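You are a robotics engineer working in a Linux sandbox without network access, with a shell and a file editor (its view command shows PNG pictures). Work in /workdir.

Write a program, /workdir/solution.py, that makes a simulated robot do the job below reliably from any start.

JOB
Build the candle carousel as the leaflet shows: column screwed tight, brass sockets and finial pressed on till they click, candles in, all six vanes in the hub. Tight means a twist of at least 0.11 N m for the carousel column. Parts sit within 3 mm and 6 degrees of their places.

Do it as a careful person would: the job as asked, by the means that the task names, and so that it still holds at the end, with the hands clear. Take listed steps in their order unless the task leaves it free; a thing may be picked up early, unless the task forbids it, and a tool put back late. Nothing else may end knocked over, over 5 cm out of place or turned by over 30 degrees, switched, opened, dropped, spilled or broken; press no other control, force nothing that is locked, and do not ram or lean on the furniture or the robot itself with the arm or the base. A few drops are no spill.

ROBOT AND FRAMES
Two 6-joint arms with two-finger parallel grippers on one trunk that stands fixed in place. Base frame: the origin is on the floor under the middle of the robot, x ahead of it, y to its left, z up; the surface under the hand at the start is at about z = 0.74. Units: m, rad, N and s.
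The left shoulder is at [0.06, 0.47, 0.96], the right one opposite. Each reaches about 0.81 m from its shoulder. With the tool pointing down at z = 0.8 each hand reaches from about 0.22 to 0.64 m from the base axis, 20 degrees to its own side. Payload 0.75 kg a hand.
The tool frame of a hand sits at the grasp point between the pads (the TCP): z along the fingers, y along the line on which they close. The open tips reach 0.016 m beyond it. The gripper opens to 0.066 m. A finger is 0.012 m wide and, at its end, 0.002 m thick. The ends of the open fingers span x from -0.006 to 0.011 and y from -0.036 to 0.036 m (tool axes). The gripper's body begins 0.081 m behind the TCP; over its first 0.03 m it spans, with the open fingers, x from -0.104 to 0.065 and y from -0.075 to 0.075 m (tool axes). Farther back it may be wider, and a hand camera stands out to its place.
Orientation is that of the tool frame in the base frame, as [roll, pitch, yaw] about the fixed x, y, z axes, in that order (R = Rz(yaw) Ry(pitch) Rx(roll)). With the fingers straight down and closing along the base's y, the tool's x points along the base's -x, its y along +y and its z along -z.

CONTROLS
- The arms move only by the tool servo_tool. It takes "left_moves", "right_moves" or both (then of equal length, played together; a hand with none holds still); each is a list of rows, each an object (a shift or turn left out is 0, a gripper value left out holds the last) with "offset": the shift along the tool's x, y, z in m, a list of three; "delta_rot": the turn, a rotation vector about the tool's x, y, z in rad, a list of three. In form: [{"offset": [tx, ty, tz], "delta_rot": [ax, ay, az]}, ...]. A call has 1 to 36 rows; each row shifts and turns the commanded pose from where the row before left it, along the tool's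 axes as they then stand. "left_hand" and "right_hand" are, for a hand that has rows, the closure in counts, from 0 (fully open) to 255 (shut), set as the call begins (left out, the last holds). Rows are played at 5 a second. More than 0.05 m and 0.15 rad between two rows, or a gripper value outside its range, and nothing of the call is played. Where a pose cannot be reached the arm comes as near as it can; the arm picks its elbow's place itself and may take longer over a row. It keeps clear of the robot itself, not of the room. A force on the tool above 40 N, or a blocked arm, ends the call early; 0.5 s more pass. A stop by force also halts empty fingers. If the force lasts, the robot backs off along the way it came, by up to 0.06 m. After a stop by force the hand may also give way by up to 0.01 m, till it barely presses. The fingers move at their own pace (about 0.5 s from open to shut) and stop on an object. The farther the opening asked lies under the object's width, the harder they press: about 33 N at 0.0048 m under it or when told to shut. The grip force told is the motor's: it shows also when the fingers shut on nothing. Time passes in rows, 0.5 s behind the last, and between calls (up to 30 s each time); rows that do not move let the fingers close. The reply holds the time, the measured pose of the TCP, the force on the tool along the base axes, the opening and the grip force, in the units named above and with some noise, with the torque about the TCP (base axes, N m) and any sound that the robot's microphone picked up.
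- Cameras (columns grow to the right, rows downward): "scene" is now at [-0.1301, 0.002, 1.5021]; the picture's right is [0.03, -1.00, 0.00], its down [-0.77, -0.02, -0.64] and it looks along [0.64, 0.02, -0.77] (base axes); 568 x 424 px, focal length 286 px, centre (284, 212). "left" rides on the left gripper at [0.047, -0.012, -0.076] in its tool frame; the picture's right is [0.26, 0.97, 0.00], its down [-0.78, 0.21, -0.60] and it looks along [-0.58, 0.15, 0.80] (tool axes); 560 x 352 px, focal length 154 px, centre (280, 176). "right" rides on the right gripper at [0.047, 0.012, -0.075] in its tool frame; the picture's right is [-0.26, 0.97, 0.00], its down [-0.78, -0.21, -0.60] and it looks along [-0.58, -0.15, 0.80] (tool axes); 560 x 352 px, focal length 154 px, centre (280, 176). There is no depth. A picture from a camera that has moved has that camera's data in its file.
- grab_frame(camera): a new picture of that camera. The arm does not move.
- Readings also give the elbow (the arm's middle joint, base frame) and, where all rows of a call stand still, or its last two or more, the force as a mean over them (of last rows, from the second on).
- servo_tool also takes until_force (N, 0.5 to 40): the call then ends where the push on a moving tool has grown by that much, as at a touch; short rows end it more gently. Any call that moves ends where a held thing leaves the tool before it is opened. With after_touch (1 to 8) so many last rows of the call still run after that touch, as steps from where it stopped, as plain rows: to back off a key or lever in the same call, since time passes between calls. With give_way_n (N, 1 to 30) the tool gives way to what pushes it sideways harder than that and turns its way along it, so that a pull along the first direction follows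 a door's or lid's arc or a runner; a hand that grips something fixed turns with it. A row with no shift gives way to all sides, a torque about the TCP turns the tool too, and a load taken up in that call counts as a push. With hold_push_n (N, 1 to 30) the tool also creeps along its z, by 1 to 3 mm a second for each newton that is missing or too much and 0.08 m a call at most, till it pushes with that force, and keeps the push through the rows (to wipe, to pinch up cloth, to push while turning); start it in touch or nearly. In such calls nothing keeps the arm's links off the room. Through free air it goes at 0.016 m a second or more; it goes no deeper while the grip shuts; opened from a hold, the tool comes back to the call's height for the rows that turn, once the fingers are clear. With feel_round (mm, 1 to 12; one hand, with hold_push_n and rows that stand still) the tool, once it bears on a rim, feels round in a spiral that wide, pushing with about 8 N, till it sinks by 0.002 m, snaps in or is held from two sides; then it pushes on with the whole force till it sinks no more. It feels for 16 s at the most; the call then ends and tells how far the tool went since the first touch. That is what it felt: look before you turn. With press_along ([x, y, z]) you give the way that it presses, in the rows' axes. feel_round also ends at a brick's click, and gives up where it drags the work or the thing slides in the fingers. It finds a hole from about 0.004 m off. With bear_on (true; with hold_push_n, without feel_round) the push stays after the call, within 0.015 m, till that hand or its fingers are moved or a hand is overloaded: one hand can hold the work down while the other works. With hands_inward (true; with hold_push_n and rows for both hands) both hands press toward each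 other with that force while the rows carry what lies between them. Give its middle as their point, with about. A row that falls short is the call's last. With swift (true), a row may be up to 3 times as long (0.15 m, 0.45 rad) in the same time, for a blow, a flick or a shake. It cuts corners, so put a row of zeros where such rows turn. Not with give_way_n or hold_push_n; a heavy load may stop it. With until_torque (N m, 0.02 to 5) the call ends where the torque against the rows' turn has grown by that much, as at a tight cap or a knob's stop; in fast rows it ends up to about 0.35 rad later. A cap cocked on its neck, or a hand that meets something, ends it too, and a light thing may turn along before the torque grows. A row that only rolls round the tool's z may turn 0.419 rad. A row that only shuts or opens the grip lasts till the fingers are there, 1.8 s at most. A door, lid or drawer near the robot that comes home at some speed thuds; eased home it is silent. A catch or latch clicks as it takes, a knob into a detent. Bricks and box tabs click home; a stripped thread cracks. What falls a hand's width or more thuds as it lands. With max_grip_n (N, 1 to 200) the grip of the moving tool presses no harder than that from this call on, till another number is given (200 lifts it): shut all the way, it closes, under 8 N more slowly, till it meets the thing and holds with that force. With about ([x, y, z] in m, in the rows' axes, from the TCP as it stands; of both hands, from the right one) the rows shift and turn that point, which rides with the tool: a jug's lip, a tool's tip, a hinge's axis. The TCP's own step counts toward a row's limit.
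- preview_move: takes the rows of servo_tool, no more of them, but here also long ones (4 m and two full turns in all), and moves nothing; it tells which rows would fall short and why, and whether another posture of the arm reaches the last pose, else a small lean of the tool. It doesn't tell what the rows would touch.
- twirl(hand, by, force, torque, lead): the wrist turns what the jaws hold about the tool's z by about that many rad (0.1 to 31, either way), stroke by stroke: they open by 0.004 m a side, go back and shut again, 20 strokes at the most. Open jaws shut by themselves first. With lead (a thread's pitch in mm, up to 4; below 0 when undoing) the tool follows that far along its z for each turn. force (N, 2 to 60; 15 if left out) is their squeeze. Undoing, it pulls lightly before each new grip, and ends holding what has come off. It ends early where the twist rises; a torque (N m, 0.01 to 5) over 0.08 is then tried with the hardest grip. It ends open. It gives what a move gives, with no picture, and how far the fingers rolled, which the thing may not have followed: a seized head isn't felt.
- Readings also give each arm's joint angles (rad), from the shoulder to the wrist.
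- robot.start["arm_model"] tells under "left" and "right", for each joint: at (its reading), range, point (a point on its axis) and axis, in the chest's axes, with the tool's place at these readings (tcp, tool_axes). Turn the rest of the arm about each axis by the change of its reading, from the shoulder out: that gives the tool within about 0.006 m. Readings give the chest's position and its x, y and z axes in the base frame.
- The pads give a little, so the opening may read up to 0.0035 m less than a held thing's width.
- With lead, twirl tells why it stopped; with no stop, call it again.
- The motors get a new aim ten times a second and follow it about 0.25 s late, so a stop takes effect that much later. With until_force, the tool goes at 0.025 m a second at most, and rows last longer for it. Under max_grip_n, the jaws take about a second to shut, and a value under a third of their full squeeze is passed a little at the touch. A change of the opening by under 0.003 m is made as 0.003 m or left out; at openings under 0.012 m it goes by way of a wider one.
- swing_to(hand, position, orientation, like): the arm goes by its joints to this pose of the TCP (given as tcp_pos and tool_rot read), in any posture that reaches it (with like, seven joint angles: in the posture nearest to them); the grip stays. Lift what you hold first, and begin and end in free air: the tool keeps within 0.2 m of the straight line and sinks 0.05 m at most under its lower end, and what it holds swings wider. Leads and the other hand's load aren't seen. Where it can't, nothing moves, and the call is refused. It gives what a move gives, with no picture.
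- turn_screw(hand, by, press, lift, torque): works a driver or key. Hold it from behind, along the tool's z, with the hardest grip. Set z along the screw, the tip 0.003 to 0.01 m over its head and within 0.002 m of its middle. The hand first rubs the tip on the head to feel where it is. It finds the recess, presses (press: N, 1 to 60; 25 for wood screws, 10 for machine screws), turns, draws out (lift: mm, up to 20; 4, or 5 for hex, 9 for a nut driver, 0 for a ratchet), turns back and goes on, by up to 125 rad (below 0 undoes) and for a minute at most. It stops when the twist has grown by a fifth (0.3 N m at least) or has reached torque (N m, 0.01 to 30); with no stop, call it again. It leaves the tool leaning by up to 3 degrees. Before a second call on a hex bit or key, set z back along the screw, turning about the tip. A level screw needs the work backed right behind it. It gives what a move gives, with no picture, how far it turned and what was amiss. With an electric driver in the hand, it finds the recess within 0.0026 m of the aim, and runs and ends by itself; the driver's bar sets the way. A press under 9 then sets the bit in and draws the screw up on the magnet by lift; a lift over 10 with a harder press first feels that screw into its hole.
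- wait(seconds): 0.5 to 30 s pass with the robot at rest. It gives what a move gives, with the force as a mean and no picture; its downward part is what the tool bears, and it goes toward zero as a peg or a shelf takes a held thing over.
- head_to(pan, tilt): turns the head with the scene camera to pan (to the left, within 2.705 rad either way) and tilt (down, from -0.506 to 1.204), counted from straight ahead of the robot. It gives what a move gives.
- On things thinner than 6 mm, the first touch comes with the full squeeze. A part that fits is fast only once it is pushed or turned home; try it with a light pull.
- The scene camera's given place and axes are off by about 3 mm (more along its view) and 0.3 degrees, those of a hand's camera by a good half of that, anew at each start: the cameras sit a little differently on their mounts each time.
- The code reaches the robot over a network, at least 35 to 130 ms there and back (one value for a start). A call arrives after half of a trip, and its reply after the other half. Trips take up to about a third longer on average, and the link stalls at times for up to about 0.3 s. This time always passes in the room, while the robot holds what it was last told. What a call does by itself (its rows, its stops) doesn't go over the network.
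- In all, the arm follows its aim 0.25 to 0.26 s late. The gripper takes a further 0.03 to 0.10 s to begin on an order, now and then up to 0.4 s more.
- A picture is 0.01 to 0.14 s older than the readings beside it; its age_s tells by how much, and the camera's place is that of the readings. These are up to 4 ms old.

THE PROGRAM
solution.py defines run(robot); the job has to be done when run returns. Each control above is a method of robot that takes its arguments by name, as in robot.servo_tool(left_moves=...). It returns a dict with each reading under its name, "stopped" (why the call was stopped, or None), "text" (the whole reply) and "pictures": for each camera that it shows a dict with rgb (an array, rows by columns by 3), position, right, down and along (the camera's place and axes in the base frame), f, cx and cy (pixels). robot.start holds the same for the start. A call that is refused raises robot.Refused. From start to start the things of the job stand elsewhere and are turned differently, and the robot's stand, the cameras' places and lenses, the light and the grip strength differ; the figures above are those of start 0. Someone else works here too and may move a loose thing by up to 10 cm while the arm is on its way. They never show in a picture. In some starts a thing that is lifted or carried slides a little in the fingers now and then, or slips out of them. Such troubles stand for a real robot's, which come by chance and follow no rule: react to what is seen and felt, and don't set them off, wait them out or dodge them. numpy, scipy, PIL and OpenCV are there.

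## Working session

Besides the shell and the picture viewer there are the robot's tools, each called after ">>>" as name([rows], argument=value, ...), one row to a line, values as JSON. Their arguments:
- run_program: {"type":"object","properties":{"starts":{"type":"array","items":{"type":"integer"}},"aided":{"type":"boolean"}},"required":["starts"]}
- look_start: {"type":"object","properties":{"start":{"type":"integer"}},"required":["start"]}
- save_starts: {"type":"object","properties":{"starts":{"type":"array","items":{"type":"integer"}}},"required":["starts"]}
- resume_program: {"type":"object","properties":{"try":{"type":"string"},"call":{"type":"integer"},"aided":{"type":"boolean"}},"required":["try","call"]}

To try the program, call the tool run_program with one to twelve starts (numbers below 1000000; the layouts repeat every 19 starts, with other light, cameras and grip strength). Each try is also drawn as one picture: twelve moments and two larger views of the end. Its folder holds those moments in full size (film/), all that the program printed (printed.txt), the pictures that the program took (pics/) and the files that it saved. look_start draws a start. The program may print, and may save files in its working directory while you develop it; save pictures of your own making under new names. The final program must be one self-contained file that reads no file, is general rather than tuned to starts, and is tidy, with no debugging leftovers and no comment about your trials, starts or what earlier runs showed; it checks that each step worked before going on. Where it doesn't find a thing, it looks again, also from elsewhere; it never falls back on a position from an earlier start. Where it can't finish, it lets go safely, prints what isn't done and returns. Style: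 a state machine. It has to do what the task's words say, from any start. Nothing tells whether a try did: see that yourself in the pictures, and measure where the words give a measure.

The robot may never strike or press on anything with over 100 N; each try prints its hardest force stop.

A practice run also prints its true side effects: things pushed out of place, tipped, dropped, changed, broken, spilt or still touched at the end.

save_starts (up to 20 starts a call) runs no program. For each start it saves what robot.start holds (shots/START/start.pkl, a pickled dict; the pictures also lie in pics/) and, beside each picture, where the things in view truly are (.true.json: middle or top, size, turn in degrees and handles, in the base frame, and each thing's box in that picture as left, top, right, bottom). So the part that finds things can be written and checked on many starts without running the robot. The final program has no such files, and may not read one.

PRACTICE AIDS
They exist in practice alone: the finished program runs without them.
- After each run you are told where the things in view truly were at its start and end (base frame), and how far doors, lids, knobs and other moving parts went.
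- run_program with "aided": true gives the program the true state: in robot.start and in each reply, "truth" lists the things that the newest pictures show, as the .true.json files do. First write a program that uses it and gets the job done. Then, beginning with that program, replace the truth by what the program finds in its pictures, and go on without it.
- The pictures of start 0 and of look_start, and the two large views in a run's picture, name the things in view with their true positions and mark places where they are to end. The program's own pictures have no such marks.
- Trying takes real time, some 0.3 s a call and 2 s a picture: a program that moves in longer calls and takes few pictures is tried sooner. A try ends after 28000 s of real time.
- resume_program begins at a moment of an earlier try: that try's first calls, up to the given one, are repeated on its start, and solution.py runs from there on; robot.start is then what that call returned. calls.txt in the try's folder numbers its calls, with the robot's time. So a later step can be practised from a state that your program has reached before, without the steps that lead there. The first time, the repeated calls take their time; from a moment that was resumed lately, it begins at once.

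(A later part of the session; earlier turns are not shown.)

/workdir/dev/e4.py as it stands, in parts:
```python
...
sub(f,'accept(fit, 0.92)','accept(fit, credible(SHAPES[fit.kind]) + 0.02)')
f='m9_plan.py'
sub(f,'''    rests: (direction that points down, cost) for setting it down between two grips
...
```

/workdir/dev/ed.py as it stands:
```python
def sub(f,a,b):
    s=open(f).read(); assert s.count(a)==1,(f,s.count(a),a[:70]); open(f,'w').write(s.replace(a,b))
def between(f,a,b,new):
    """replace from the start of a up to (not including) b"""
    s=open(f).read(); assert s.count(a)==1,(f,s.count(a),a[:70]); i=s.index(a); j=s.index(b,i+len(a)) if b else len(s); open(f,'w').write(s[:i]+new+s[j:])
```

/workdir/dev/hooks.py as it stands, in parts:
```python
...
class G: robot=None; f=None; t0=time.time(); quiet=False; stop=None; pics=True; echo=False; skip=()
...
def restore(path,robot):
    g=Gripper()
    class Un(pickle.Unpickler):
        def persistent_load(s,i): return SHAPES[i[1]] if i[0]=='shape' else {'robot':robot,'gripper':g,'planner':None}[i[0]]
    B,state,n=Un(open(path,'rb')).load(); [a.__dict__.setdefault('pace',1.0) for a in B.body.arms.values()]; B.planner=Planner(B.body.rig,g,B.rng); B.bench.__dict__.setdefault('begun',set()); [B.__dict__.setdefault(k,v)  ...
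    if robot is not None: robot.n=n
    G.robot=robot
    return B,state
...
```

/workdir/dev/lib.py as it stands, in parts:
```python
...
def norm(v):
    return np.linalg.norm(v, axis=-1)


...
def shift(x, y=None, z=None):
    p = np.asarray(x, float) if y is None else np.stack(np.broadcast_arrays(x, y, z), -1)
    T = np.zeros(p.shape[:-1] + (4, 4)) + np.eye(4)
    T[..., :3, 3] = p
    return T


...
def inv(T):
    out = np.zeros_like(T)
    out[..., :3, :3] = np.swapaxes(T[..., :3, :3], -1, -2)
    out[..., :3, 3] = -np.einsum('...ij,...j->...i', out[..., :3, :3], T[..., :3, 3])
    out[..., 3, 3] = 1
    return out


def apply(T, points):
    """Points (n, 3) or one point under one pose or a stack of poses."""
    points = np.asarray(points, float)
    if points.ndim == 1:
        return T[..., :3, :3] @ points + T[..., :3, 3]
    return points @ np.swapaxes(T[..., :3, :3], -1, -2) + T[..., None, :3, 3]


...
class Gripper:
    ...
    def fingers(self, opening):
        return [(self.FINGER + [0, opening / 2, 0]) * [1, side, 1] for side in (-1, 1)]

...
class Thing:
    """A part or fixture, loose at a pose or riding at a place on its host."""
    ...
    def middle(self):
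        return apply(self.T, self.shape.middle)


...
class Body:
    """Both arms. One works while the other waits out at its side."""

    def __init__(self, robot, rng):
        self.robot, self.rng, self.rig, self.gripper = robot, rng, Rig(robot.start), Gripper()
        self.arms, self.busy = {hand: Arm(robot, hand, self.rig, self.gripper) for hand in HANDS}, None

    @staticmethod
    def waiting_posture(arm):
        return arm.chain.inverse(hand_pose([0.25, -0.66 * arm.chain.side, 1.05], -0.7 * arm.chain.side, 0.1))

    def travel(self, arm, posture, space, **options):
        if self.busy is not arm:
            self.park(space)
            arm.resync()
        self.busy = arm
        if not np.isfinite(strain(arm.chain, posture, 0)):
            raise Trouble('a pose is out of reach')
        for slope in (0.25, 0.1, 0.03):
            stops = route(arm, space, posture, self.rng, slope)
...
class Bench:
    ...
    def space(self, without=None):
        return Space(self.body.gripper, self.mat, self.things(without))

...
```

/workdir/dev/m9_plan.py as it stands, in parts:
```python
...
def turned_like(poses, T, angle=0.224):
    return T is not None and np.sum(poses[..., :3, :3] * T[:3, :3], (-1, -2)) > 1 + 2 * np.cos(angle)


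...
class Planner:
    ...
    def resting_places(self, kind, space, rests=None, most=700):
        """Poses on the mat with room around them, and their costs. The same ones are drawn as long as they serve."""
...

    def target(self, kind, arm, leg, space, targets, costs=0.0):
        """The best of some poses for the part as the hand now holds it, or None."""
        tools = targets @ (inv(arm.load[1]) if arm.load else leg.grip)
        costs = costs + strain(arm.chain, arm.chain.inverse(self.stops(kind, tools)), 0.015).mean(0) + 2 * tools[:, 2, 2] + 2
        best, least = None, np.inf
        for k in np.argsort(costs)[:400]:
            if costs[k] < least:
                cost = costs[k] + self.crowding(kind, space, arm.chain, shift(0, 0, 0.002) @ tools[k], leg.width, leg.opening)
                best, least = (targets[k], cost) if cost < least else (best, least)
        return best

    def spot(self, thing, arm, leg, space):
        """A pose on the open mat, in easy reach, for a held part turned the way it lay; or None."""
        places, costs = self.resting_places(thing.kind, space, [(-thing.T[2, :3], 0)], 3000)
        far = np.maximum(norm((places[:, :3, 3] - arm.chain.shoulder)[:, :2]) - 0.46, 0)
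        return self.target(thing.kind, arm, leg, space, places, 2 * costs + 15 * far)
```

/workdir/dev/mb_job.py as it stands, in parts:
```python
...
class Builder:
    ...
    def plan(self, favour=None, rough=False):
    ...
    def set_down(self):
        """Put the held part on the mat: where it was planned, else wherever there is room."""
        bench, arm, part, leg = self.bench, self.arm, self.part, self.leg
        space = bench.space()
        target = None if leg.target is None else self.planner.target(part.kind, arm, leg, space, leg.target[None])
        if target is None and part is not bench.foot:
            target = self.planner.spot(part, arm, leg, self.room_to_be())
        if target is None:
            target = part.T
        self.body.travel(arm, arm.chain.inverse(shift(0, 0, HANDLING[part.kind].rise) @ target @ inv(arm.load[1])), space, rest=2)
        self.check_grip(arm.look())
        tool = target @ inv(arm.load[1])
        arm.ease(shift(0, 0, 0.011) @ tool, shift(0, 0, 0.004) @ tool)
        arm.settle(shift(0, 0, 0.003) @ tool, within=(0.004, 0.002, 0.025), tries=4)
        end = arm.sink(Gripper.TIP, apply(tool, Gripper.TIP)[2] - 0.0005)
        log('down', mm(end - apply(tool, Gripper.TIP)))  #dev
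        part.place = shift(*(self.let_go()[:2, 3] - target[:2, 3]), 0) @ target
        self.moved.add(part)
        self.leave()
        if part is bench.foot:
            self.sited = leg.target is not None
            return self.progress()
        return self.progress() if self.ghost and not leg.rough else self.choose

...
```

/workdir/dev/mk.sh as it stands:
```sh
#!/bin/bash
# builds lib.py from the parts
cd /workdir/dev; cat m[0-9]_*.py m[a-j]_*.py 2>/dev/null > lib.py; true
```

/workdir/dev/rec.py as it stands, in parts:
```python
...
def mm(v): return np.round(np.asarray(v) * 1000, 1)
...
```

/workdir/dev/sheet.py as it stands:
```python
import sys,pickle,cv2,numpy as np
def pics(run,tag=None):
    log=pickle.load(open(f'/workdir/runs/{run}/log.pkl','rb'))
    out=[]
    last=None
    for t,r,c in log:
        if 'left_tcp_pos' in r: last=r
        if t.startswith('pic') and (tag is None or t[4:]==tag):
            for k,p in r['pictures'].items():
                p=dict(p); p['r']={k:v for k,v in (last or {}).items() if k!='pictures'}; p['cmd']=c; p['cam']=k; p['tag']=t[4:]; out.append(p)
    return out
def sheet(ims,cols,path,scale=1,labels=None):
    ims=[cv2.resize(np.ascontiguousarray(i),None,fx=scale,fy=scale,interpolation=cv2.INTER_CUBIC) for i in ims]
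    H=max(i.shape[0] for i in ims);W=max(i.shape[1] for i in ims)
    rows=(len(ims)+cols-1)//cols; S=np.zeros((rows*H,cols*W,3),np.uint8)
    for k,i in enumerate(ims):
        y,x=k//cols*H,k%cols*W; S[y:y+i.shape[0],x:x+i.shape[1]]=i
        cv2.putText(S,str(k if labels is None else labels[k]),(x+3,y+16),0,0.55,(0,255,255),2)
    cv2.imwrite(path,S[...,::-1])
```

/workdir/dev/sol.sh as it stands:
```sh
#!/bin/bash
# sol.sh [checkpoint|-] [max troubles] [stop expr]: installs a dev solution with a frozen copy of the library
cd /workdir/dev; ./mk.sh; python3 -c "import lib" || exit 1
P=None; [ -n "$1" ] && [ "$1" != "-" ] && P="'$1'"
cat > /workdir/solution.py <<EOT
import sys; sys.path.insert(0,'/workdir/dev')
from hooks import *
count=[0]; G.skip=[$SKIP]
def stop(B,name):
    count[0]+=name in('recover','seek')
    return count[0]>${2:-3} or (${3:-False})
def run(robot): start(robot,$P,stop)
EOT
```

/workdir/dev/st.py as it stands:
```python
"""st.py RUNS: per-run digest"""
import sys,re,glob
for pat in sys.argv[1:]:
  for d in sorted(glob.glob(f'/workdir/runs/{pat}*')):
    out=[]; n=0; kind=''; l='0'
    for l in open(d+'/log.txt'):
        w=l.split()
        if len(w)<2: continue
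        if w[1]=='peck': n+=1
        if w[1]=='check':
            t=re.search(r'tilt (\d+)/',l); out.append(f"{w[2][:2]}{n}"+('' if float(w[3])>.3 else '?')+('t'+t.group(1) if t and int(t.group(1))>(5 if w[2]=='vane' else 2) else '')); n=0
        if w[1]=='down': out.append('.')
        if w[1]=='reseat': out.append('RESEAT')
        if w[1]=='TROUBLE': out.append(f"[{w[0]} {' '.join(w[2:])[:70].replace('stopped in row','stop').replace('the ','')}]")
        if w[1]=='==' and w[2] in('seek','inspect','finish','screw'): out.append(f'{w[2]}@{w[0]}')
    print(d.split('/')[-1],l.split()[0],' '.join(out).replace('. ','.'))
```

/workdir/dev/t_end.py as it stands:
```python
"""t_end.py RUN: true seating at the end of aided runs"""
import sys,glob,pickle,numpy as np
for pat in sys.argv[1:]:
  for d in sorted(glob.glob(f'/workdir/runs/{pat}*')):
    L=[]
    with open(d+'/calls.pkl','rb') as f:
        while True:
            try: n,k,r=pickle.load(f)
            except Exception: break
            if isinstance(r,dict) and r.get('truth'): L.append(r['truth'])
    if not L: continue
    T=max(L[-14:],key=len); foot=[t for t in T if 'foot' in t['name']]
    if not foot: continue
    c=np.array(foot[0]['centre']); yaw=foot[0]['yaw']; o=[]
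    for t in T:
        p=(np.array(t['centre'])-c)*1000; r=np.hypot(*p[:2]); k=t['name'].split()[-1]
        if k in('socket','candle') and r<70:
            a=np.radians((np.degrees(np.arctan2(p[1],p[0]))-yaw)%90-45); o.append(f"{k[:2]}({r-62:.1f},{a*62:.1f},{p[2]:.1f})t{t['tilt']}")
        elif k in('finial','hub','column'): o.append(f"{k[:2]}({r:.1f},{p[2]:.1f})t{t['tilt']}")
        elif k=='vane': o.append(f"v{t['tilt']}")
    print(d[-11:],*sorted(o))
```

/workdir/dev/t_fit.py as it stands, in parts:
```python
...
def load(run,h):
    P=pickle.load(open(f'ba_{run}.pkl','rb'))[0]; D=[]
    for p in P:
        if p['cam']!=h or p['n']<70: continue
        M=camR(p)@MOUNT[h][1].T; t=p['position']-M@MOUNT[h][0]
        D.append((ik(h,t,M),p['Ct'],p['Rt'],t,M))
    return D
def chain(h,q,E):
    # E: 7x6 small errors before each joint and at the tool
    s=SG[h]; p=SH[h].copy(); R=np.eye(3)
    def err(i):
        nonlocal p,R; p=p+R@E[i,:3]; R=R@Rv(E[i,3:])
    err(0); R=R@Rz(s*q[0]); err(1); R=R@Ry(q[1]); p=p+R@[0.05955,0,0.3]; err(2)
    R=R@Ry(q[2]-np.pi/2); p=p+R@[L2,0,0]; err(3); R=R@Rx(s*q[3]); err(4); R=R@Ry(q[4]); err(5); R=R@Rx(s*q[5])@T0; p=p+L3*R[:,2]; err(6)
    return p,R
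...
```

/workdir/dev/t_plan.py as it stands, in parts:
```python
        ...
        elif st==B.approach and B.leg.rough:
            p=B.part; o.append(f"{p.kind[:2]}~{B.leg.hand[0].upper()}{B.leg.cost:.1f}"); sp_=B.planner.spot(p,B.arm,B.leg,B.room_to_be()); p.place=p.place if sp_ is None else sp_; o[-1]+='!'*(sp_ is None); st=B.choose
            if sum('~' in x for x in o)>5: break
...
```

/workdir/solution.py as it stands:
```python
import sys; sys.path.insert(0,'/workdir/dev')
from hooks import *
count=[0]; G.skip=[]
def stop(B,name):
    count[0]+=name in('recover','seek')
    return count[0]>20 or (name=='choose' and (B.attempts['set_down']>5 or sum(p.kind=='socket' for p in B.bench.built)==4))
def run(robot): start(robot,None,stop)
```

```bash
cd /workdir/dev; python3 - <<'E'
from ed import *
f='m9_plan.py'
sub(f,'''        far = np.maximum(norm((places''','''        tips = apply(places @ self.hold(arm, leg), np.vstack(self.gripper.fingers(leg.opening)))
        places = shift(0, 0, np.maximum(space.mat[2, 3] - tips[..., 2].min(1), 0)) @ places
        far = np.maximum(norm((places''')
sub(f,'''    def target(self,''','''    @staticmethod
    def hold(arm, leg):
        return inv(arm.load[1]) if arm.load else leg.grip

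    def target(self,''')
sub(f,"targets @ (inv(arm.load[1]) if arm.load else leg.grip)","targets @ self.hold(arm, leg)")
E
./mk.sh; (OMP_NUM_THREADS=1 python3 t_rest.py vane 14 5 167 > /tmp/a.txt 2>&1 &  OMP_NUM_THREADS=1 python3 t_rest.py vane 14 6 167 > /tmp/b.txt 2>&1; wait); cat /tmp/a.txt /tmp/b.txt
```

```text
ok   045_start38 vane t167 @[231. 386.] dfoot 483 ~ l17.7>t105 r9.7>t49 IN3.1 4s
ok   044_start32 vane t167 @[-183.  236.] dfoot 291 ~ l19.9>t105 l10.5>t49 IN3.2 5s
ok   044_start22 vane t167 @[-42.  10.] dfoot 190 ~ l17.5>t105 l10.0>t49 IN3.0 4s
ok   045_start39 vane t167 @[ 215. -345.] dfoot 349 r17.8>t105 l9.6>t49 IN3.0 2s
FAIL 044_start48 vane t167 @[200. -45.] dfoot 309 NOWAY NOWAY NOWAY 6s
ok   044_start40 vane t167 @[ 28. -24.] dfoot 156 ~ l16.7>t105 l9.0>t49 IN3.3 4s
ok   044_start43 vane t167 @[106. 148.] dfoot 381 l17.9>t105 l9.8>t49 IN2.9 2s
ok   045_start38 vane t167 @[  17. -215.] dfoot 259 ~ ~ r17.3>t105 r9.8>t49 IN3.5 7s
ok   045_start39 vane t167 @[ 152. -478.] dfoot 392 ~ ~ l18.7>t105 l10.3>t49 IN3.6 8s
ok   044_start43 vane t167 @[ 63. -44.] dfoot 200 ~ l17.3>t105 l9.7>t49 IN2.9 4s
ok   045_start44 vane t167 @[210. 270.] dfoot 475 l19.2>t105 l9.8>t49 IN3.3 2s
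ok   044_start22 vane t167 @[-60.  34.] dfoot 214 l17.5>t105 l9.6>t49 IN3.0 2s
ok   044_start48 vane t167 @[ 76. 472.] dfoot 668 l18.2>t105 l10.4>t49 IN4.4 3s
ok   045_start39 vane t167 @[-62.  64.] dfoot 231 ~ l17.0>t105 l9.2>t49 IN3.1 5s
ok   044_start48 vane t167 @[240. 306.] dfoot 580 ~ l26.0>t105 l18.2>t49 r11.8>t30 IN4.0 10s
ok   044_start32 vane t167 @[-41. 301.] dfoot 340 l18.9>t105 l10.4>t49 IN3.1 3s
ok   045_start38 vane t167 @[ -16. -132.] dfoot 170 ~ ~ r17.5>t105 r10.0>t49 IN3.8 7s
ok   044_start48 vane t167 @[  27. -462.] dfoot 303 ~ ~ ~! ~ ~ ~ ~ r20.4>t105 l8.8>t49 IN2.9 21s
ok   044_start22 vane t167 @[244. 374.] dfoot 627 ~ l18.1>t105 l9.8>t49 IN2.9 3s
ok   045_start45 vane t167 @[119.  78.] dfoot 318 ~ l23.6>t105 l15.9>t49 r8.8>t30 IN1.9 7s
ok   044_start40 vane t167 @[123. 285.] dfoot 479 ~ l16.5>t105 l9.0>t49 IN3.3 4s
ok   045_start42 vane t167 @[ -6. 440.] dfoot 435 l18.3>t105 l10.3>t49 IN3.5 2s
FAIL 045_start45 vane t167 @[ 87. -82.] dfoot 192 NOWAY NOWAY NOWAY 17s
ok   044_start40 vane t167 @[201. 404.] dfoot 617 ~ l16.5>t105 l9.0>t49 IN3.3 4s
ok   045_start45 vane t167 @[188. 352.] dfoot 585 ~ l17.8>t105 l9.9>t49 IN3.1 3s
ok   044_start22 vane t167 @[-141. -446.] dfoot 282 r17.6>t105 l9.5>t49 IN3.0 2s
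ok   045_start37 vane t167 @[  -7. -195.] dfoot 222 ~ ~ ~ ~ ~ ~ ~ l18.1>t105 l10.1>t49 IN3.3 20s
ok   044_start22 vane t167 @[202. 242.] dfoot 492 ~ l22.8>t105 l14.9>t49 l9.3>t30 IN2.1 6s
```

```bash
cd /workdir/dev; python3 - <<'E'
from ed import *
f='m9_plan.py'
between(f,"    def spot(",None,'''    def spot(self, thing, goal, arm, leg, space):
        """A pose on the open mat for a held part turned the way it lay, if possible with a way on to its goal; or None."""
        places, costs = self.resting_places(thing.kind, space, [(-thing.T[2, :3], 0)], 3000)
        tips = apply(places @ self.hold(arm, leg), np.vstack(self.gripper.fingers(leg.opening)))
        places = shift(0, 0, np.maximum(space.mat[2, 3] - tips[..., 2].min(1), 0)) @ places
        costs = 2 * costs + 15 * np.maximum(norm((places[:, :3, 3] - arm.chain.shoulder)[:, :2]) - 0.46, 0)
        for _ in range(8):
            T = self.target(thing.kind, arm, leg, space, places, costs)
            if T is None or self.plan(Thing(thing.kind, T), goal, space):
                break
            costs += turned_like(places, T, 0.7) * (1 + 3 * (norm(places[:, :3, 3] - T[:3, 3]) < 0.08))
        return T
''')
sub('mb_job.py',"self.planner.spot(part, arm, leg,","self.planner.spot(part, self.slot.T, arm, leg,")
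E
sed -i 's/planner.spot(p,/planner.spot(p,B.slot.T,/' t_rest.py t_plan.py
./mk.sh; (OMP_NUM_THREADS=1 python3 t_rest.py vane 14 5 167 > /tmp/a.txt 2>&1 &  OMP_NUM_THREADS=1 python3 t_rest.py vane 14 6 167 > /tmp/b.txt 2>&1; wait); cat /tmp/a.txt /tmp/b.txt | grep -E "~ ~|FAIL|!"
```

```text
FAIL 044_start48 vane t167 @[200. -45.] dfoot 309 NOWAY NOWAY NOWAY 7s
ok   044_start48 vane t167 @[  27. -462.] dfoot 303 ~ ~ l17.0>t105 l9.7>t49 IN3.3 15s
FAIL 045_start45 vane t167 @[ 87. -82.] dfoot 192 NOWAY NOWAY NOWAY 17s
```

```bash
cd /workdir/dev; mkdir -p bak/048; cp m[0-9ab]_*.py bak/048/; ./sol.sh - 40
```

```text
(no output)
```

>>> run_program(starts=[50,54,55,58,61,64,69], aided=true)

```text
start 50: the program ran to its end; ended at 2354 s after 1552 calls; force stops 0; side effects: none; picture: runs/048_start50/film.png
truly, at the start (base frame, m): carousel foot middle [0.553, 0.03, 0.766], turned -90.0 degrees; chime candle middle [0.393, -0.3, 0.79], turned -90.0 degrees; chime candle middle [0.463, -0.3, 0.79], turned -90.0 degrees; chime candle middle [0.533, -0.3, 0.79], turned -90.0 degrees; chime candle middle [0.603, -0.3, 0.79], turned -90.0 degrees; fan hub middle [0.477, -0.386, 0.75], turned -151.0 degrees; fan vane middle [0.32, 0.337, 0.747], turned 87.0 degrees; fan vane middle [0.342, 0.057, 0.753], turned -67.0 degrees; fan vane middle [0.323, 0.194, 0.751], turned 67.0 degrees; fan vane middle [0.568, 0.35, 0.764], turned 0.0 degrees; fan vane middle [0.568, 0.275, 0.764], turned 0.0 degrees; fan vane middle [0.568, 0.2, 0.764], turned 0.0 degrees; carousel column middle [0.646, -0.098, 0.764], turned 142.0 degrees; candle socket middle [0.308, -0.178, 0.753], turned 88.0 degrees; candle socket middle [0.463, -0.15, 0.763], turned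 47.0 degrees; candle socket middle [0.373, -0.125, 0.763], turned 177.0 degrees
truly, at the end (base frame, m): carousel foot middle [0.45, -0.156, 0.766], turned 87.0 degrees; chime candle middle [0.491, -0.202, 0.819], turned 50.0 degrees; chime candle middle [0.495, -0.114, 0.819], turned -143.0 degrees; chime candle middle [0.408, -0.11, 0.819], turned -79.0 degrees; chime candle middle [0.404, -0.198, 0.819], turned 76.0 degrees; fan hub middle [0.449, -0.156, 0.919], turned -34.0 degrees; fan vane middle [0.445, -0.222, 0.928], turned -94.0 degrees; fan vane middle [0.509, -0.127, 0.928], turned 26.0 degrees; fan vane middle [0.454, -0.09, 0.928], turned 86.0 degrees; fan vane middle [0.39, -0.185, 0.928], turned -154.0 degrees; fan vane middle [0.395, -0.119, 0.928], turned 146.0 degrees; fan vane middle [0.504, -0.193, 0.928], turned -34.0 degrees; carousel column middle [0.45, -0.156, 0.86], turned -13.0 degrees; candle socket middle [0.404, -0.198, 0.782], turned 34.0 degrees; candle socket middle [0.491, -0.202, 0.781], turned 39.0 degrees; candle socket middle [0.408, -0.11, 0.781], turned 20.0 degrees
The carousel is built.
calls 1552 3389s cpu 259s

start 54: the program ran to its end; ended at 2734 s after 1911 calls; force stops 0; side effects: none; picture: runs/048_start54/film.png
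truly, at the start (base frame, m): carousel foot middle [0.498, 0.042, 0.766], turned -89.0 degrees; chime candle middle [0.342, -0.291, 0.79], turned -89.0 degrees; chime candle middle [0.412, -0.29, 0.79], turned -89.0 degrees; chime candle middle [0.482, -0.289, 0.79], turned -89.0 degrees; chime candle middle [0.552, -0.288, 0.79], turned -89.0 degrees; fan hub middle [0.587, -0.335, 0.761], turned -88.0 degrees; fan vane middle [0.33, 0.431, 0.751], turned -80.0 degrees; fan vane middle [0.355, 0.285, 0.764], turned 1.0 degrees; fan vane middle [0.356, 0.21, 0.764], turned 1.0 degrees; fan vane middle [0.532, 0.4, 0.753], turned -57.0 degrees; fan vane middle [0.51, 0.287, 0.764], turned 1.0 degrees; fan vane middle [0.511, 0.212, 0.764], turned 1.0 degrees; carousel column middle [0.581, -0.216, 0.764], turned -92.0 degrees; candle socket middle [0.363, -0.137, 0.763], turned -63.0 degrees; candle socket middle [0.599, -0.259, 0.763], turned -44.0 degrees; candle socket middle [0.346, 0.013, 0.763], turned 137.0 degrees
truly, at the end (base frame, m): carousel foot middle [0.36, -0.136, 0.766], turned 171.0 degrees; chime candle middle [0.41, -0.1, 0.819], turned -167.0 degrees; chime candle middle [0.324, -0.086, 0.819], turned 5.0 degrees; chime candle middle [0.397, -0.186, 0.819], turned 109.0 degrees; chime candle middle [0.31, -0.173, 0.819], turned 65.0 degrees; fan hub middle [0.36, -0.136, 0.919], turned 156.0 degrees; fan vane middle [0.367, -0.202, 0.928], turned -84.0 degrees; fan vane middle [0.306, -0.175, 0.928], turned -144.0 degrees; fan vane middle [0.414, -0.097, 0.928], turned 36.0 degrees; fan vane middle [0.3, -0.108, 0.928], turned 156.0 degrees; fan vane middle [0.354, -0.07, 0.928], turned 96.0 degrees; fan vane middle [0.42, -0.164, 0.928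], turned -24.0 degrees; carousel column middle [0.36, -0.136, 0.86], turned 29.0 degrees; candle socket middle [0.411, -0.1, 0.781], turned -145.0 degrees; candle socket middle [0.397, -0.186, 0.781], turned -137.0 degrees; candle socket middle [0.324, -0.086, 0.781], turned 133.0 degrees
set_down: stopped in row 8 (right hand): the held thing left the tool; the commanded pose is now the measured one
lift: stopped in row 6 (right hand): the held thing left the tool; the commanded pose is now the measured one
The carousel is built.
calls 1911 3714s cpu 303s

start 55: the program ran to its end; ended at 2248 s after 1497 calls; force stops 0; side effects: none; picture: runs/048_start55/film.png
truly, at the start (base frame, m): carousel foot middle [0.503, -0.02, 0.766], turned -90.0 degrees; chime candle middle [0.343, -0.35, 0.79], turned -90.0 degrees; chime candle middle [0.413, -0.35, 0.79], turned -90.0 degrees; chime candle middle [0.483, -0.35, 0.79], turned -90.0 degrees; chime candle middle [0.553, -0.35, 0.79], turned -90.0 degrees; fan hub middle [0.307, -0.16, 0.761], turned 74.0 degrees; fan vane middle [0.346, 0.362, 0.757], turned -62.0 degrees; fan vane middle [0.363, 0.225, 0.764], turned 0.0 degrees; fan vane middle [0.363, 0.15, 0.764], turned 0.0 degrees; fan vane middle [0.518, 0.3, 0.764], turned 0.0 degrees; fan vane middle [0.274, 0.168, 0.749], turned -94.0 degrees; fan vane middle [0.518, 0.15, 0.764], turned 0.0 degrees; carousel column middle [0.376, 0.079, 0.764], turned -39.0 degrees; candle socket middle [0.275, -0.386, 0.754], turned -55.0 degrees; candle socket middle [0.272, 0.042, 0.753], turned -131.0 degrees; candle socket middle [0.64, -0.325, 0.753], turned -108.0 degrees
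truly, at the end (base frame, m): carousel foot middle [0.455, -0.21, 0.766], turned 176.0 degrees; chime candle middle [0.409, -0.251, 0.819], turned 82.0 degrees; chime candle middle [0.502, -0.169, 0.819], turned -73.0 degrees; chime candle middle [0.414, -0.164, 0.819], turned -71.0 degrees; fan hub middle [0.455, -0.21, 0.919], turned 55.0 degrees; fan vane middle [0.417, -0.265, 0.928], turned -125.0 degrees; fan vane middle [0.483, -0.27, 0.928], turned -65.0 degrees; fan vane middle [0.521, -0.216, 0.928], turned -5.0 degrees; fan vane middle [0.389, -0.204, 0.928], turned 175.0 degrees; fan vane middle [0.427, -0.15, 0.928], turned 115.0 degrees; fan vane middle [0.493, -0.156, 0.928], turned 55.0 degrees; carousel column middle [0.455, -0.21, 0.86], turned -29.0 degrees; candle socket middle [0.414, -0.164, 0.781], turned -161.0 degrees; candle socket middle [0.409, -0.251, 0.781], turned -116.0 degrees; candle socket middle [0.502, -0.169, 0.782], turned 49.0 degrees; brass finial middle [0.455, -0.21, 0.955], turned 31.0 degrees
The carousel is built.
calls 1497 2942s cpu 274s

start 58: the program ran to its end; ended at 2675 s after 1493 calls; force stops 0; side effects: none; picture: runs/048_start58/film.png
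truly, at the start (base frame, m): carousel foot middle [0.503, -0.02, 0.766], turned -90.0 degrees; chime candle middle [0.343, -0.35, 0.79], turned -90.0 degrees; chime candle middle [0.413, -0.35, 0.79], turned -90.0 degrees; chime candle middle [0.483, -0.35, 0.79], turned -90.0 degrees; chime candle middle [0.553, -0.35, 0.79], turned -90.0 degrees; fan hub middle [0.298, -0.007, 0.761], turned -81.0 degrees; fan vane middle [0.414, 0.435, 0.746], turned 148.0 degrees; fan vane middle [0.363, 0.225, 0.764], turned 0.0 degrees; fan vane middle [0.302, 0.101, 0.753], turned -57.0 degrees; fan vane middle [0.518, 0.3, 0.764], turned 0.0 degrees; fan vane middle [0.518, 0.225, 0.764], turned 0.0 degrees; fan vane middle [0.518, 0.15, 0.764], turned 0.0 degrees; carousel column middle [0.643, -0.175, 0.754], turned 8.0 degrees; candle socket middle [0.62, -0.345, 0.755], turned -114.0 degrees; candle socket middle [0.468, -0.404, 0.763], turned 4.0 degrees; candle socket middle [0.51, -0.156, 0.763], turned -153.0 degrees
truly, at the end (base frame, m): carousel foot middle [0.363, -0.191, 0.766], turned -116.0 degrees; chime candle middle [0.422, -0.17, 0.819], turned -166.0 degrees; chime candle middle [0.343, -0.132, 0.819], turned -53.0 degrees; chime candle middle [0.383, -0.249, 0.819], turned 91.0 degrees; chime candle middle [0.305, -0.211, 0.819], turned -32.0 degrees; fan hub middle [0.364, -0.191, 0.919], turned -120.0 degrees; fan vane middle [0.331, -0.248, 0.928], turned -120.0 degrees; fan vane middle [0.33, -0.133, 0.928], turned 120.0 degrees; fan vane middle [0.397, -0.133, 0.928], turned 60.0 degrees; fan vane middle [0.297, -0.191, 0.928], turned -180.0 degrees; fan vane middle [0.397, -0.248, 0.928], turned -60.0 degrees; fan vane middle [0.43,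 -0.19, 0.928], turned 0.0 degrees; carousel column middle [0.363, -0.191, 0.86], turned -176.0 degrees; candle socket middle [0.305, -0.211, 0.781], turned -155.0 degrees; candle socket middle [0.343, -0.132, 0.781], turned 25.0 degrees; candle socket middle [0.422, -0.17, 0.781], turned -168.0 degrees
choose: no way to take a finial
choose: no way to take a finial
choose: no way to take a finial
choose: no way to take a finial
choose: no way to take a finial
choose: no way to take a finial
choose: no way to take a finial
choose: no way to take a finial
choose: no way to take a finial
choose: no way to take a finial
choose: no way to take a finial
choose: no way to take a finial
choose: no way to take a finial
choose: no way to take a finial
choose: no way to take a finial
Not done or not sure: finial
calls 1493 4148s cpu 1198s

start 61: the program ran to its end; ended at 2235 s after 1544 calls; force stops 0; side effects: none; picture: runs/048_start61/film.png
truly, at the start (base frame, m): carousel foot middle [0.603, 0.18, 0.766], turned -90.0 degrees; chime candle middle [0.443, -0.15, 0.79], turned -90.0 degrees; chime candle middle [0.513, -0.15, 0.79], turned -90.0 degrees; chime candle middle [0.583, -0.15, 0.79], turned -90.0 degrees; chime candle middle [0.653, -0.15, 0.79], turned -90.0 degrees; fan hub middle [0.487, -0.209, 0.761], turned 9.0 degrees; fan vane middle [0.443, 0.571, 0.751], turned -159.0 degrees; fan vane middle [0.368, 0.377, 0.749], turned -81.0 degrees; fan vane middle [0.463, 0.35, 0.764], turned 0.0 degrees; fan vane middle [0.645, 0.532, 0.753], turned -116.0 degrees; fan vane middle [0.618, 0.425, 0.764], turned 0.0 degrees; fan vane middle [0.618, 0.35, 0.764], turned 0.0 degrees; carousel column middle [0.375, 0.078, 0.761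], turned 87.0 degrees; candle socket middle [0.407, 0.26, 0.763], turned 91.0 degrees; candle socket middle [0.524, 0.046, 0.763], turned -150.0 degrees; candle socket middle [0.657, -0.19, 0.763], turned 141.0 degrees
truly, at the end (base frame, m): carousel foot middle [0.473, 0.193, 0.766], turned -162.0 degrees; chime candle middle [0.445, 0.138, 0.819], turned -53.0 degrees; chime candle middle [0.502, 0.247, 0.819], turned 78.0 degrees; chime candle middle [0.418, 0.222, 0.819], turned -179.0 degrees; fan hub middle [0.473, 0.193, 0.919], turned 50.0 degrees; fan vane middle [0.451, 0.255, 0.928], turned 110.0 degrees; fan vane middle [0.495, 0.13, 0.928], turned -70.0 degrees; fan vane middle [0.538, 0.18, 0.928], turned -10.0 degrees; fan vane middle [0.408, 0.205, 0.928], turned 170.0 degrees; fan vane middle [0.43, 0.142, 0.928], turned -130.0 degrees; fan vane middle [0.516, 0.243, 0.928], turned 50.0 degrees; carousel column middle [0.473, 0.193, 0.86], turned 11.0 degrees; candle socket middle [0.444, 0.138, 0.782], turned 51.0 degrees; candle socket middle [0.528, 0.164, 0.782], turned -64.0 degrees; candle socket middle [0.418, 0.221, 0.782], turned -6.0 degrees; candle socket middle [0.502, 0.248, 0.781], turned -137.0 degrees
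The carousel is built.
calls 1544 3008s cpu 248s

start 64: the program ran to its end; ended at 2443 s after 1575 calls; force stops 0; side effects: none; picture: runs/048_start64/film.png
truly, at the start (base frame, m): carousel foot middle [0.553, 0.03, 0.766], turned -90.0 degrees; chime candle middle [0.393, -0.3, 0.79], turned -90.0 degrees; chime candle middle [0.463, -0.3, 0.79], turned -90.0 degrees; chime candle middle [0.533, -0.3, 0.79], turned -90.0 degrees; chime candle middle [0.603, -0.3, 0.79], turned -90.0 degrees; fan hub middle [0.329, -0.373, 0.757], turned 147.0 degrees; fan vane middle [0.342, 0.387, 0.751], turned 30.0 degrees; fan vane middle [0.478, 0.481, 0.746], turned 14.0 degrees; fan vane middle [0.363, 0.126, 0.753], turned -37.0 degrees; fan vane middle [0.568, 0.35, 0.764], turned 0.0 degrees; fan vane middle [0.731, 0.291, 0.746], turned 140.0 degrees; fan vane middle [0.568, 0.2, 0.764], turned 0.0 degrees; carousel column middle [0.386, 0.017, 0.764], turned -176.0 degrees; candle socket middle [0.669, -0.209, 0.754], turned -70.0 degrees; candle socket middle [0.669, -0.328, 0.754], turned 119.0 degrees; candle socket middle [0.445, -0.118, 0.763], turned -89.0 degrees
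truly, at the end (base frame, m): carousel foot middle [0.415, -0.141, 0.766], turned -115.0 degrees; chime candle middle [0.394, -0.082, 0.819], turned 3.0 degrees; chime candle middle [0.356, -0.162, 0.819], turned 57.0 degrees; fan hub middle [0.415, -0.14, 0.919], turned -174.0 degrees; fan vane middle [0.454, -0.194, 0.928], turned -54.0 degrees; fan vane middle [0.349, -0.147, 0.928], turned -174.0 degrees; fan vane middle [0.442, -0.08, 0.928], turned 66.0 degrees; fan vane middle [0.376, -0.086, 0.928], turned 126.0 degrees; fan vane middle [0.388, -0.201, 0.928], turned -114.0 degrees; fan vane middle [0.481, -0.134, 0.928], turned 6.0 degrees; carousel column middle [0.415, -0.141, 0.86], turned 20.0 degrees; candle socket middle [0.356, -0.162, 0.781], turned -120.0 degrees; candle socket middle [0.473, -0.119, 0.781], turned -92.0 degrees; candle socket middle [0.394, -0.082, 0.781], turned -150.0 degrees; brass finial middle [0.415, -0.141, 0.955], turned 9.0 degrees
The carousel is built.
calls 1575 3294s cpu 248s

start 69: the program ran to its end; ended at 2460 s after 1643 calls; force stops 0; side effects: none; picture: runs/048_start69/film.png
truly, at the start (base frame, m): carousel foot middle [0.553, 0.03, 0.766], turned -90.0 degrees; chime candle middle [0.393, -0.3, 0.79], turned -90.0 degrees; chime candle middle [0.463, -0.3, 0.79], turned -90.0 degrees; chime candle middle [0.533, -0.3, 0.79], turned -90.0 degrees; chime candle middle [0.603, -0.3, 0.79], turned -90.0 degrees; fan hub middle [0.477, -0.386, 0.75], turned -151.0 degrees; fan vane middle [0.32, 0.337, 0.747], turned 87.0 degrees; fan vane middle [0.342, 0.057, 0.753], turned -67.0 degrees; fan vane middle [0.323, 0.194, 0.751], turned 67.0 degrees; fan vane middle [0.568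, 0.35, 0.764], turned 0.0 degrees; fan vane middle [0.568, 0.275, 0.764], turned 0.0 degrees; fan vane middle [0.568, 0.2, 0.764], turned 0.0 degrees; carousel column middle [0.646, -0.098, 0.764], turned 142.0 degrees; candle socket middle [0.308, -0.178, 0.753], turned 88.0 degrees; candle socket middle [0.463, -0.15, 0.763], turned 47.0 degrees; candle socket middle [0.373, -0.125, 0.763], turned 177.0 degrees
truly, at the end (base frame, m): carousel foot middle [0.453, -0.155, 0.766], turned 165.0 degrees; chime candle middle [0.422, -0.101, 0.819], turned -72.0 degrees; chime candle middle [0.507, -0.125, 0.819], turned -81.0 degrees; chime candle middle [0.483, -0.209, 0.819], turned -158.0 degrees; chime candle middle [0.399, -0.186, 0.819], turned 169.0 degrees; fan hub middle [0.453, -0.155, 0.919], turned -79.0 degrees; fan vane middle [0.39, -0.133, 0.928], turned 161.0 degrees; fan vane middle [0.503, -0.112, 0.928], turned 41.0 degrees; fan vane middle [0.44, -0.09, 0.928], turned 101.0 degrees; fan vane middle [0.402, -0.199, 0.928], turned -139.0 degrees; fan vane middle [0.465, -0.22, 0.928], turned -79.0 degrees; fan vane middle [0.515, -0.177, 0.928], turned -19.0 degrees; carousel column middle [0.453, -0.155, 0.86], turned 60.0 degrees; candle socket middle [0.399, -0.186, 0.782], turned 7.0 degrees; candle socket middle [0.422, -0.101, 0.781], turned 68.0 degrees; candle socket middle [0.507, -0.125, 0.781], turned 43.0 degrees
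The carousel is built.
calls 1643 3339s cpu 247s
```

```bash
cd /workdir/dev; python3 st.py 048 | cut -c1-420; python3 t_end.py 048; grep -E "finial|site" ../runs/048_start58/log.txt | cut -c1-220 | head -12; ls ../runs/048_start58/s | grep -A3 -B3 -m1 recover
```

```text
048_start50 1551 ......co1 screw@264 so1 so1 .so1 .so1 ca1 ca1 ca1 ca1 RESEAT ca0 hu1 .va1 ..va1 .va1 .va1 ..va1 .va1 .fi1 RESEAT fi0 inspect@1539 finish@1551
048_start54 1910 ....co1 screw@224 so1 so1 so1 [505 stop 8 (right hand): held thing left tool; comma] inspect@509 seek@521 [565 stop 6 (right hand): held thing left tool; comma] inspect@569 seek@582 so1 ca1 ca1 ca1 ca1 hu1 .va1 .va1 va14? seek@1274 ..va1 .va5 .va1 ....va1 .fi1 RESEAT fi0 inspect@1898 finish@1910
048_start55 1496 .inspect@96 ..co1 screw@207 so1t110 .so1 so1 ..so1 ca1 ca1 ca1 ca1 hu1 .va2 .va1 ..va1 .va2 .va1 .va2 .fi1 RESEAT fi0 inspect@1483 finish@1496
048_start58 1492 ...co1 screw@219 so1 so1 so1 .so1 ca1 ca1 ca1 ca1 hu1 .va1 .va1 va2 .va1 .va1 .va4 [1276 no way to take a finial] inspect@1279 [1291 no way to take a finial] inspect@1294 [1306 no way to take a finial] inspect@1309 [1321 no way to take a finial] inspect@1324 [1336 no way to take a finial] inspect@1339 [1352 no way to take a finial] inspect@1355 [1367 no way to take a finial] inspect@1370 [1382 no way
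048_start61 1543 ...co2 screw@195 .so1 so1 .so1 .so1 .ca1 .ca1 .ca1 .ca1 .hu1 va1 va3 va1 va1 ...va2 .va1 .fi1 RESEAT fi0 inspect@1531 finish@1543
048_start64 1574 ...inspect@156 .co1 screw@242 so1 so2 .so1 .so1 ca1 ca2 ca1 ca1 hu1 .va2 .va2 .va1 .va1 .va1 ..va3 .fi1 RESEAT fi0 inspect@1562 finish@1574
048_start69 1642 ......co1 screw@262 so1 so1 .so1 .so1 ca1 ca1 ca1 ca1 hu1 .va3 .va5 .va1 .va1 ..va1 ...va3 fi1 RESEAT fi0 inspect@1630 finish@1642
048_start50 ca(-0.4,-0.3,53.0)t0 ca(-0.4,1.1,53.0)t0 ca(0.3,0.4,53.0)t0 ca(0.3,0.4,53.0)t0 co(0.0,94.0)t0 hu(1.0,153.0)t0 so(-0.4,-0.3,15.0)t0 so(-0.4,1.1,15.0)t0 so(0.3,0.4,16.0)t0 v2 v2 v2 v2 v2 v2
048_start54 ca(-0.4,-0.3,53.0)t0 ca(-0.4,-0.3,53.0)t0 ca(0.2,0.5,53.0)t0 ca(0.2,0.5,53.0)t0 co(0.0,94.0)t0 hu(0.0,153.0)t0 so(-0.4,-0.3,15.0)t0 so(0.2,0.5,15.0)t0 so(0.4,-0.8,15.0)t0 v2 v2 v2 v2 v2 v2
048_start55 ca(-0.4,0.8,53.0)t0 ca(-0.4,0.8,53.0)t0 ca(0.4,0.1,53.0)t0 ca(0.4,0.1,53.0)t0 co(0.0,94.0)t0 hu(0.0,153.0)t0 so(-0.4,0.8,15.0)t0 so(-0.4,0.8,15.0)t0 so(0.4,0.1,15.0)t0 v2 v2 v2 v2 v2 v2
048_start58 ca(-0.6,0.0,53.0)t0 ca(-0.6,0.0,53.0)t0 ca(0.3,-0.3,53.0)t0 ca(0.6,0.6,53.0)t0 co(0.0,94.0)t0 hu(1.0,153.0)t0 so(-0.6,0.0,15.0)t0 so(0.3,-0.3,15.0)t0 so(0.6,0.6,15.0)t0 v2 v2 v2 v2 v2 v2
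048_start61 ca(-0.3,0.0,53.0)t0 ca(-0.7,-1.3,53.0)t0 ca(0.2,-0.9,53.0)t0 ca(0.2,-0.9,53.0)t0 co(0.0,94.0)t0 hu(0.0,153.0)t0 so(-0.3,0.0,16.0)t0 so(0.2,-0.9,16.0)t0 so(0.2,-0.9,16.0)t0 v2 v2 v2 v2 v2 v2
048_start64 ca(-0.6,-1.1,53.0)t0 ca(0.0,0.8,53.0)t0 ca(0.6,-0.4,53.0)t0 ca(0.6,-0.4,53.0)t0 co(0.0,94.0)t0 hu(1.0,153.0)t0 so(-0.3,-0.1,16.0)t0 so(0.0,0.8,15.0)t0 so(0.6,-0.4,15.0)t0 v2 v2 v2 v2 v2 v2
048_start69 ca(-0.2,-1.0,53.0)t0 ca(-0.2,-1.0,53.0)t0 ca(0.3,-0.2,53.0)t0 ca(0.3,-0.2,53.0)t0 co(0.0,94.0)t0 hu(0.0,153.0)t0 so(-0.2,-1.0,15.0)t0 so(0.3,-0.2,15.0)t0 so(0.3,-0.2,16.0)t0 v2 v2 v2 v2 v2 v2
64 found [('socket', (1.39)), ('socket', (1.21)), ('socket', (1.22)), ('finial', (1.16)), ('socket', (1.12))] of 5
64 == choose_site 260s
64 site [-85. -170.  0.] [(0.731), (0.407)]
64 == clear_site 260s
115 == clear_site vane 398s
115 plan finial aside NONE
143 == clear_site foot 534s
143 plan finial aside NONE
1269 plan finial 10.3 w15.2 R0@[184 -326]t90(0.4) R0@[-102  42]t90(0.3) L45@[-102  42]t90(1.2) L45@[-63 32]t0(1.0) R0@[-63 32]t0(0.3) R0(0.4)
1269 == approach finial 2766s
1276 refit finial [(0.44), (1.06)] d[-66.1 -1.4  5.9] r[-0. -0. 92.6]
1276 plan finial NONE
1218_mount.pkl
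1269_choose.pkl
1276_choose.pkl
1276_recover.pkl
1279_choose.pkl
1279_inspect.pkl
1291_choose.pkl
```

```bash
cd /workdir; ls runs/048_start58/pics | grep -E "^13[0-9][0-9].*png" | head -12 | tr '\n' ' '; ls runs/048_start58/n | grep -E "^127"; tail -n +1265 runs/048_start58/calls.txt | head -14;  ls runs/048_start58/pics | grep png | sort -n | tail -120 | head -30 | tr '\n' ' '
```

```text
1303_right.png 1310_right.png 1326_right.png 1328_right.png 1331_right.png 1333_right.png 1335_right.png 1341_right.png 1343_right.png 1345_right.png 1347_right.png 1349_right.png 1276_refit.jpg
1265 1893.5 s servo_tool
1266 1894.7 s servo_tool
1267 1894.7 s grab_frame
1268 1896.7 s servo_tool
1269 1896.7 s grab_frame
1270 1909.3 s servo_tool
1271 1912.6 s servo_tool
1272 1912.7 s grab_frame
1273 1914.5 s servo_tool
1274 1914.5 s grab_frame
1275 1916.7 s servo_tool
1276 1916.8 s grab_frame
1277 1947.6 s swing_to
1278 1948.9 s servo_tool
1150_left.png 1155_left.png 1164_left.png 1166_left.png 1178_right.png 1180_right.png 1182_right.png 1187_right.png 1197_right.png 1200_right.png 1202_right.png 1204_right.png 1220_right.png 1222_right.png 1226_left.png 1228_left.png 1230_left.png 1235_left.png 1245_left.png 1247_left.png 1259_right.png 1261_right.png 1263_right.png 1269_right.png 1277_right.png 1279_right.png 1281_right.png 1283_right.png 1293_right.png 1303_right.png 
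```

View /workdir/runs/048_start58/n/1276_refit.jpg

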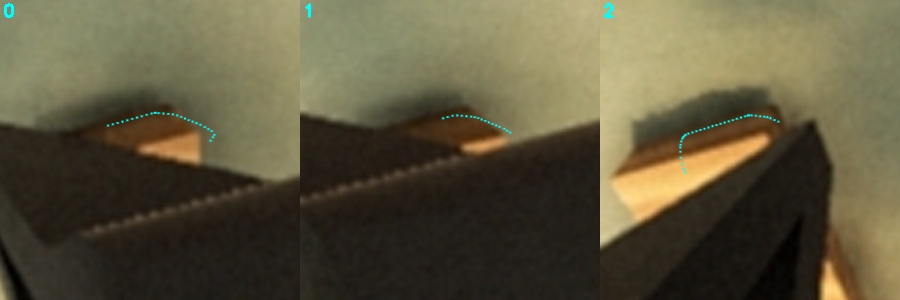

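```bash
cd /workdir/dev; grep -E "plan socket|refit socket" ../runs/048_start58/log.txt | cut -c1-160; cat > t_x.py <<'E'
from hooks import *
class R: n=0; Refused=KeyError
G.pics=False; G.f=open('/dev/null','w')
B,_=restore('/workdir/runs/048_start58/s/0064_choose.pkl',R); be=B.bench
for p in be.loose:
    if p.kind in('socket','finial'): print(p.kind,mm(apply(inv(be.mat.T),p.middle)),p.middle.round(3),p.T[:3,2].round(2))
E
python3 t_x.py; cd ..; ls runs/048_start58/pics | grep png | sort -n | head -32 | tr '\n' ' '; python3 - <<'E'
import cv2,glob,numpy as np
fs=sorted(glob.glob('runs/048_start58/pics/*_right.png'),key=lambda f:int(f.split('/')[-1].split('_')[0]))
sel=fs[1:15:2][:6]+[f'runs/048_start58/pics/{n}_right.png' for n in (1326,1328,1331,1333,1335,1341)]
ims=[cv2.putText(cv2.imread(f),f.split('/')[-1],(5,25),0,.8,(0,255,255),2) for f in sel]
cv2.imwrite('v/a.png',np.vstack([np.hstack(ims[i:i+3]) for i in (0,3,6,9)]))
E
```

```text
342 plan socket 0.2 w19.7 R0@[62 -136]t0(0.1) R0(0.2)
348 refit socket [(1.54), (1.54)] d[-0.4 -0. -0.4] r[0.1 -0.  0. ]
348 plan socket -0.8 w19.7 R0@[62 -136]t0(-0.9) R0(0.2)
396 plan socket 0.2 w19.7 R0@[20 -384]t0(0.1) R0(0.1)
402 refit socket [(1.49), (1.49)] d[-0.4 0.3 -0.7] r[0.2 0. -0. ]
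402 plan socket -0.8 w19.7 R0@[20 -384]t0(-0.9) R0(0.1)
440 plan socket 0.8 w19.7 R0@[-158 -408]t0(0.5) R0(0.3)
446 refit socket [(1.36), (1.37)] d[0.3 0.2 1. ] r[0.1 -0.8 0. ]
446 plan socket -0.2 w19.7 R0@[-158 -408]t0(-0.4) R0(0.3)
483 plan socket 5.4 w19.7 R13@[162 -326]t58(1.2) R60@[-18 -4]t0(1.3) R0@[-18 -4]t0(0.1) R0(0.2)
489 refit socket [(1.3), (0.92)] d[0.2 0.3 -1.8] r[0.4 -0.5 -0.6]
489 plan socket 5.3 w19.7 R13@[162 -326]t57(1.2) R60@[-18 -4]t0(1.3) R0@[-18 -4]t0(0.1) R0(0.2)
510 plan socket 0.4 w19.7 R0@[-18 -4]t0(0.1) R0(0.2)
516 refit socket [(1.41), (1.42)] d[0.7 -0.3 -0.3] r[-0.3 -0. -0. ]
516 plan socket -0.6 w19.7 R0@[-17 -4]t0(-0.8) R0(0.2)
socket [  61.9 -136.2   11.8] [ 0.509 -0.164  0.762] [-0. -0.  1.]
socket [-158.1 -407.8   -0.3] [ 0.286 -0.433  0.749] [0. 0. 1.]
socket [  20.1 -384.2   11.1] [ 0.464 -0.411  0.761] [ 0. -0.  1.]
finial [ 171.3 -326.     2.2] [ 0.616 -0.355  0.752] [-1.    0.04 -0.  ]
socket [ 172.6 -325.5    2.8] [ 0.618 -0.355  0.752] [0.84 0.01 0.54]
000_left.png 000_right.png 000_scene.png 006_scene.png 010_left.png 012_left.png 015_left.png 017_left.png 020_left.png 022_left.png 024_left.png 027_left.png 029_left.png 032_left.png 034_left.png 037_left.png 039_left.png 042_left.png 047_right.png 050_right.png 052_right.png 055_right.png 057_right.png 059_right.png 062_right.png 064_right.png 067_right.png 070_right.png 072_right.png 074_right.png 077_right.png 079_right.png 
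```

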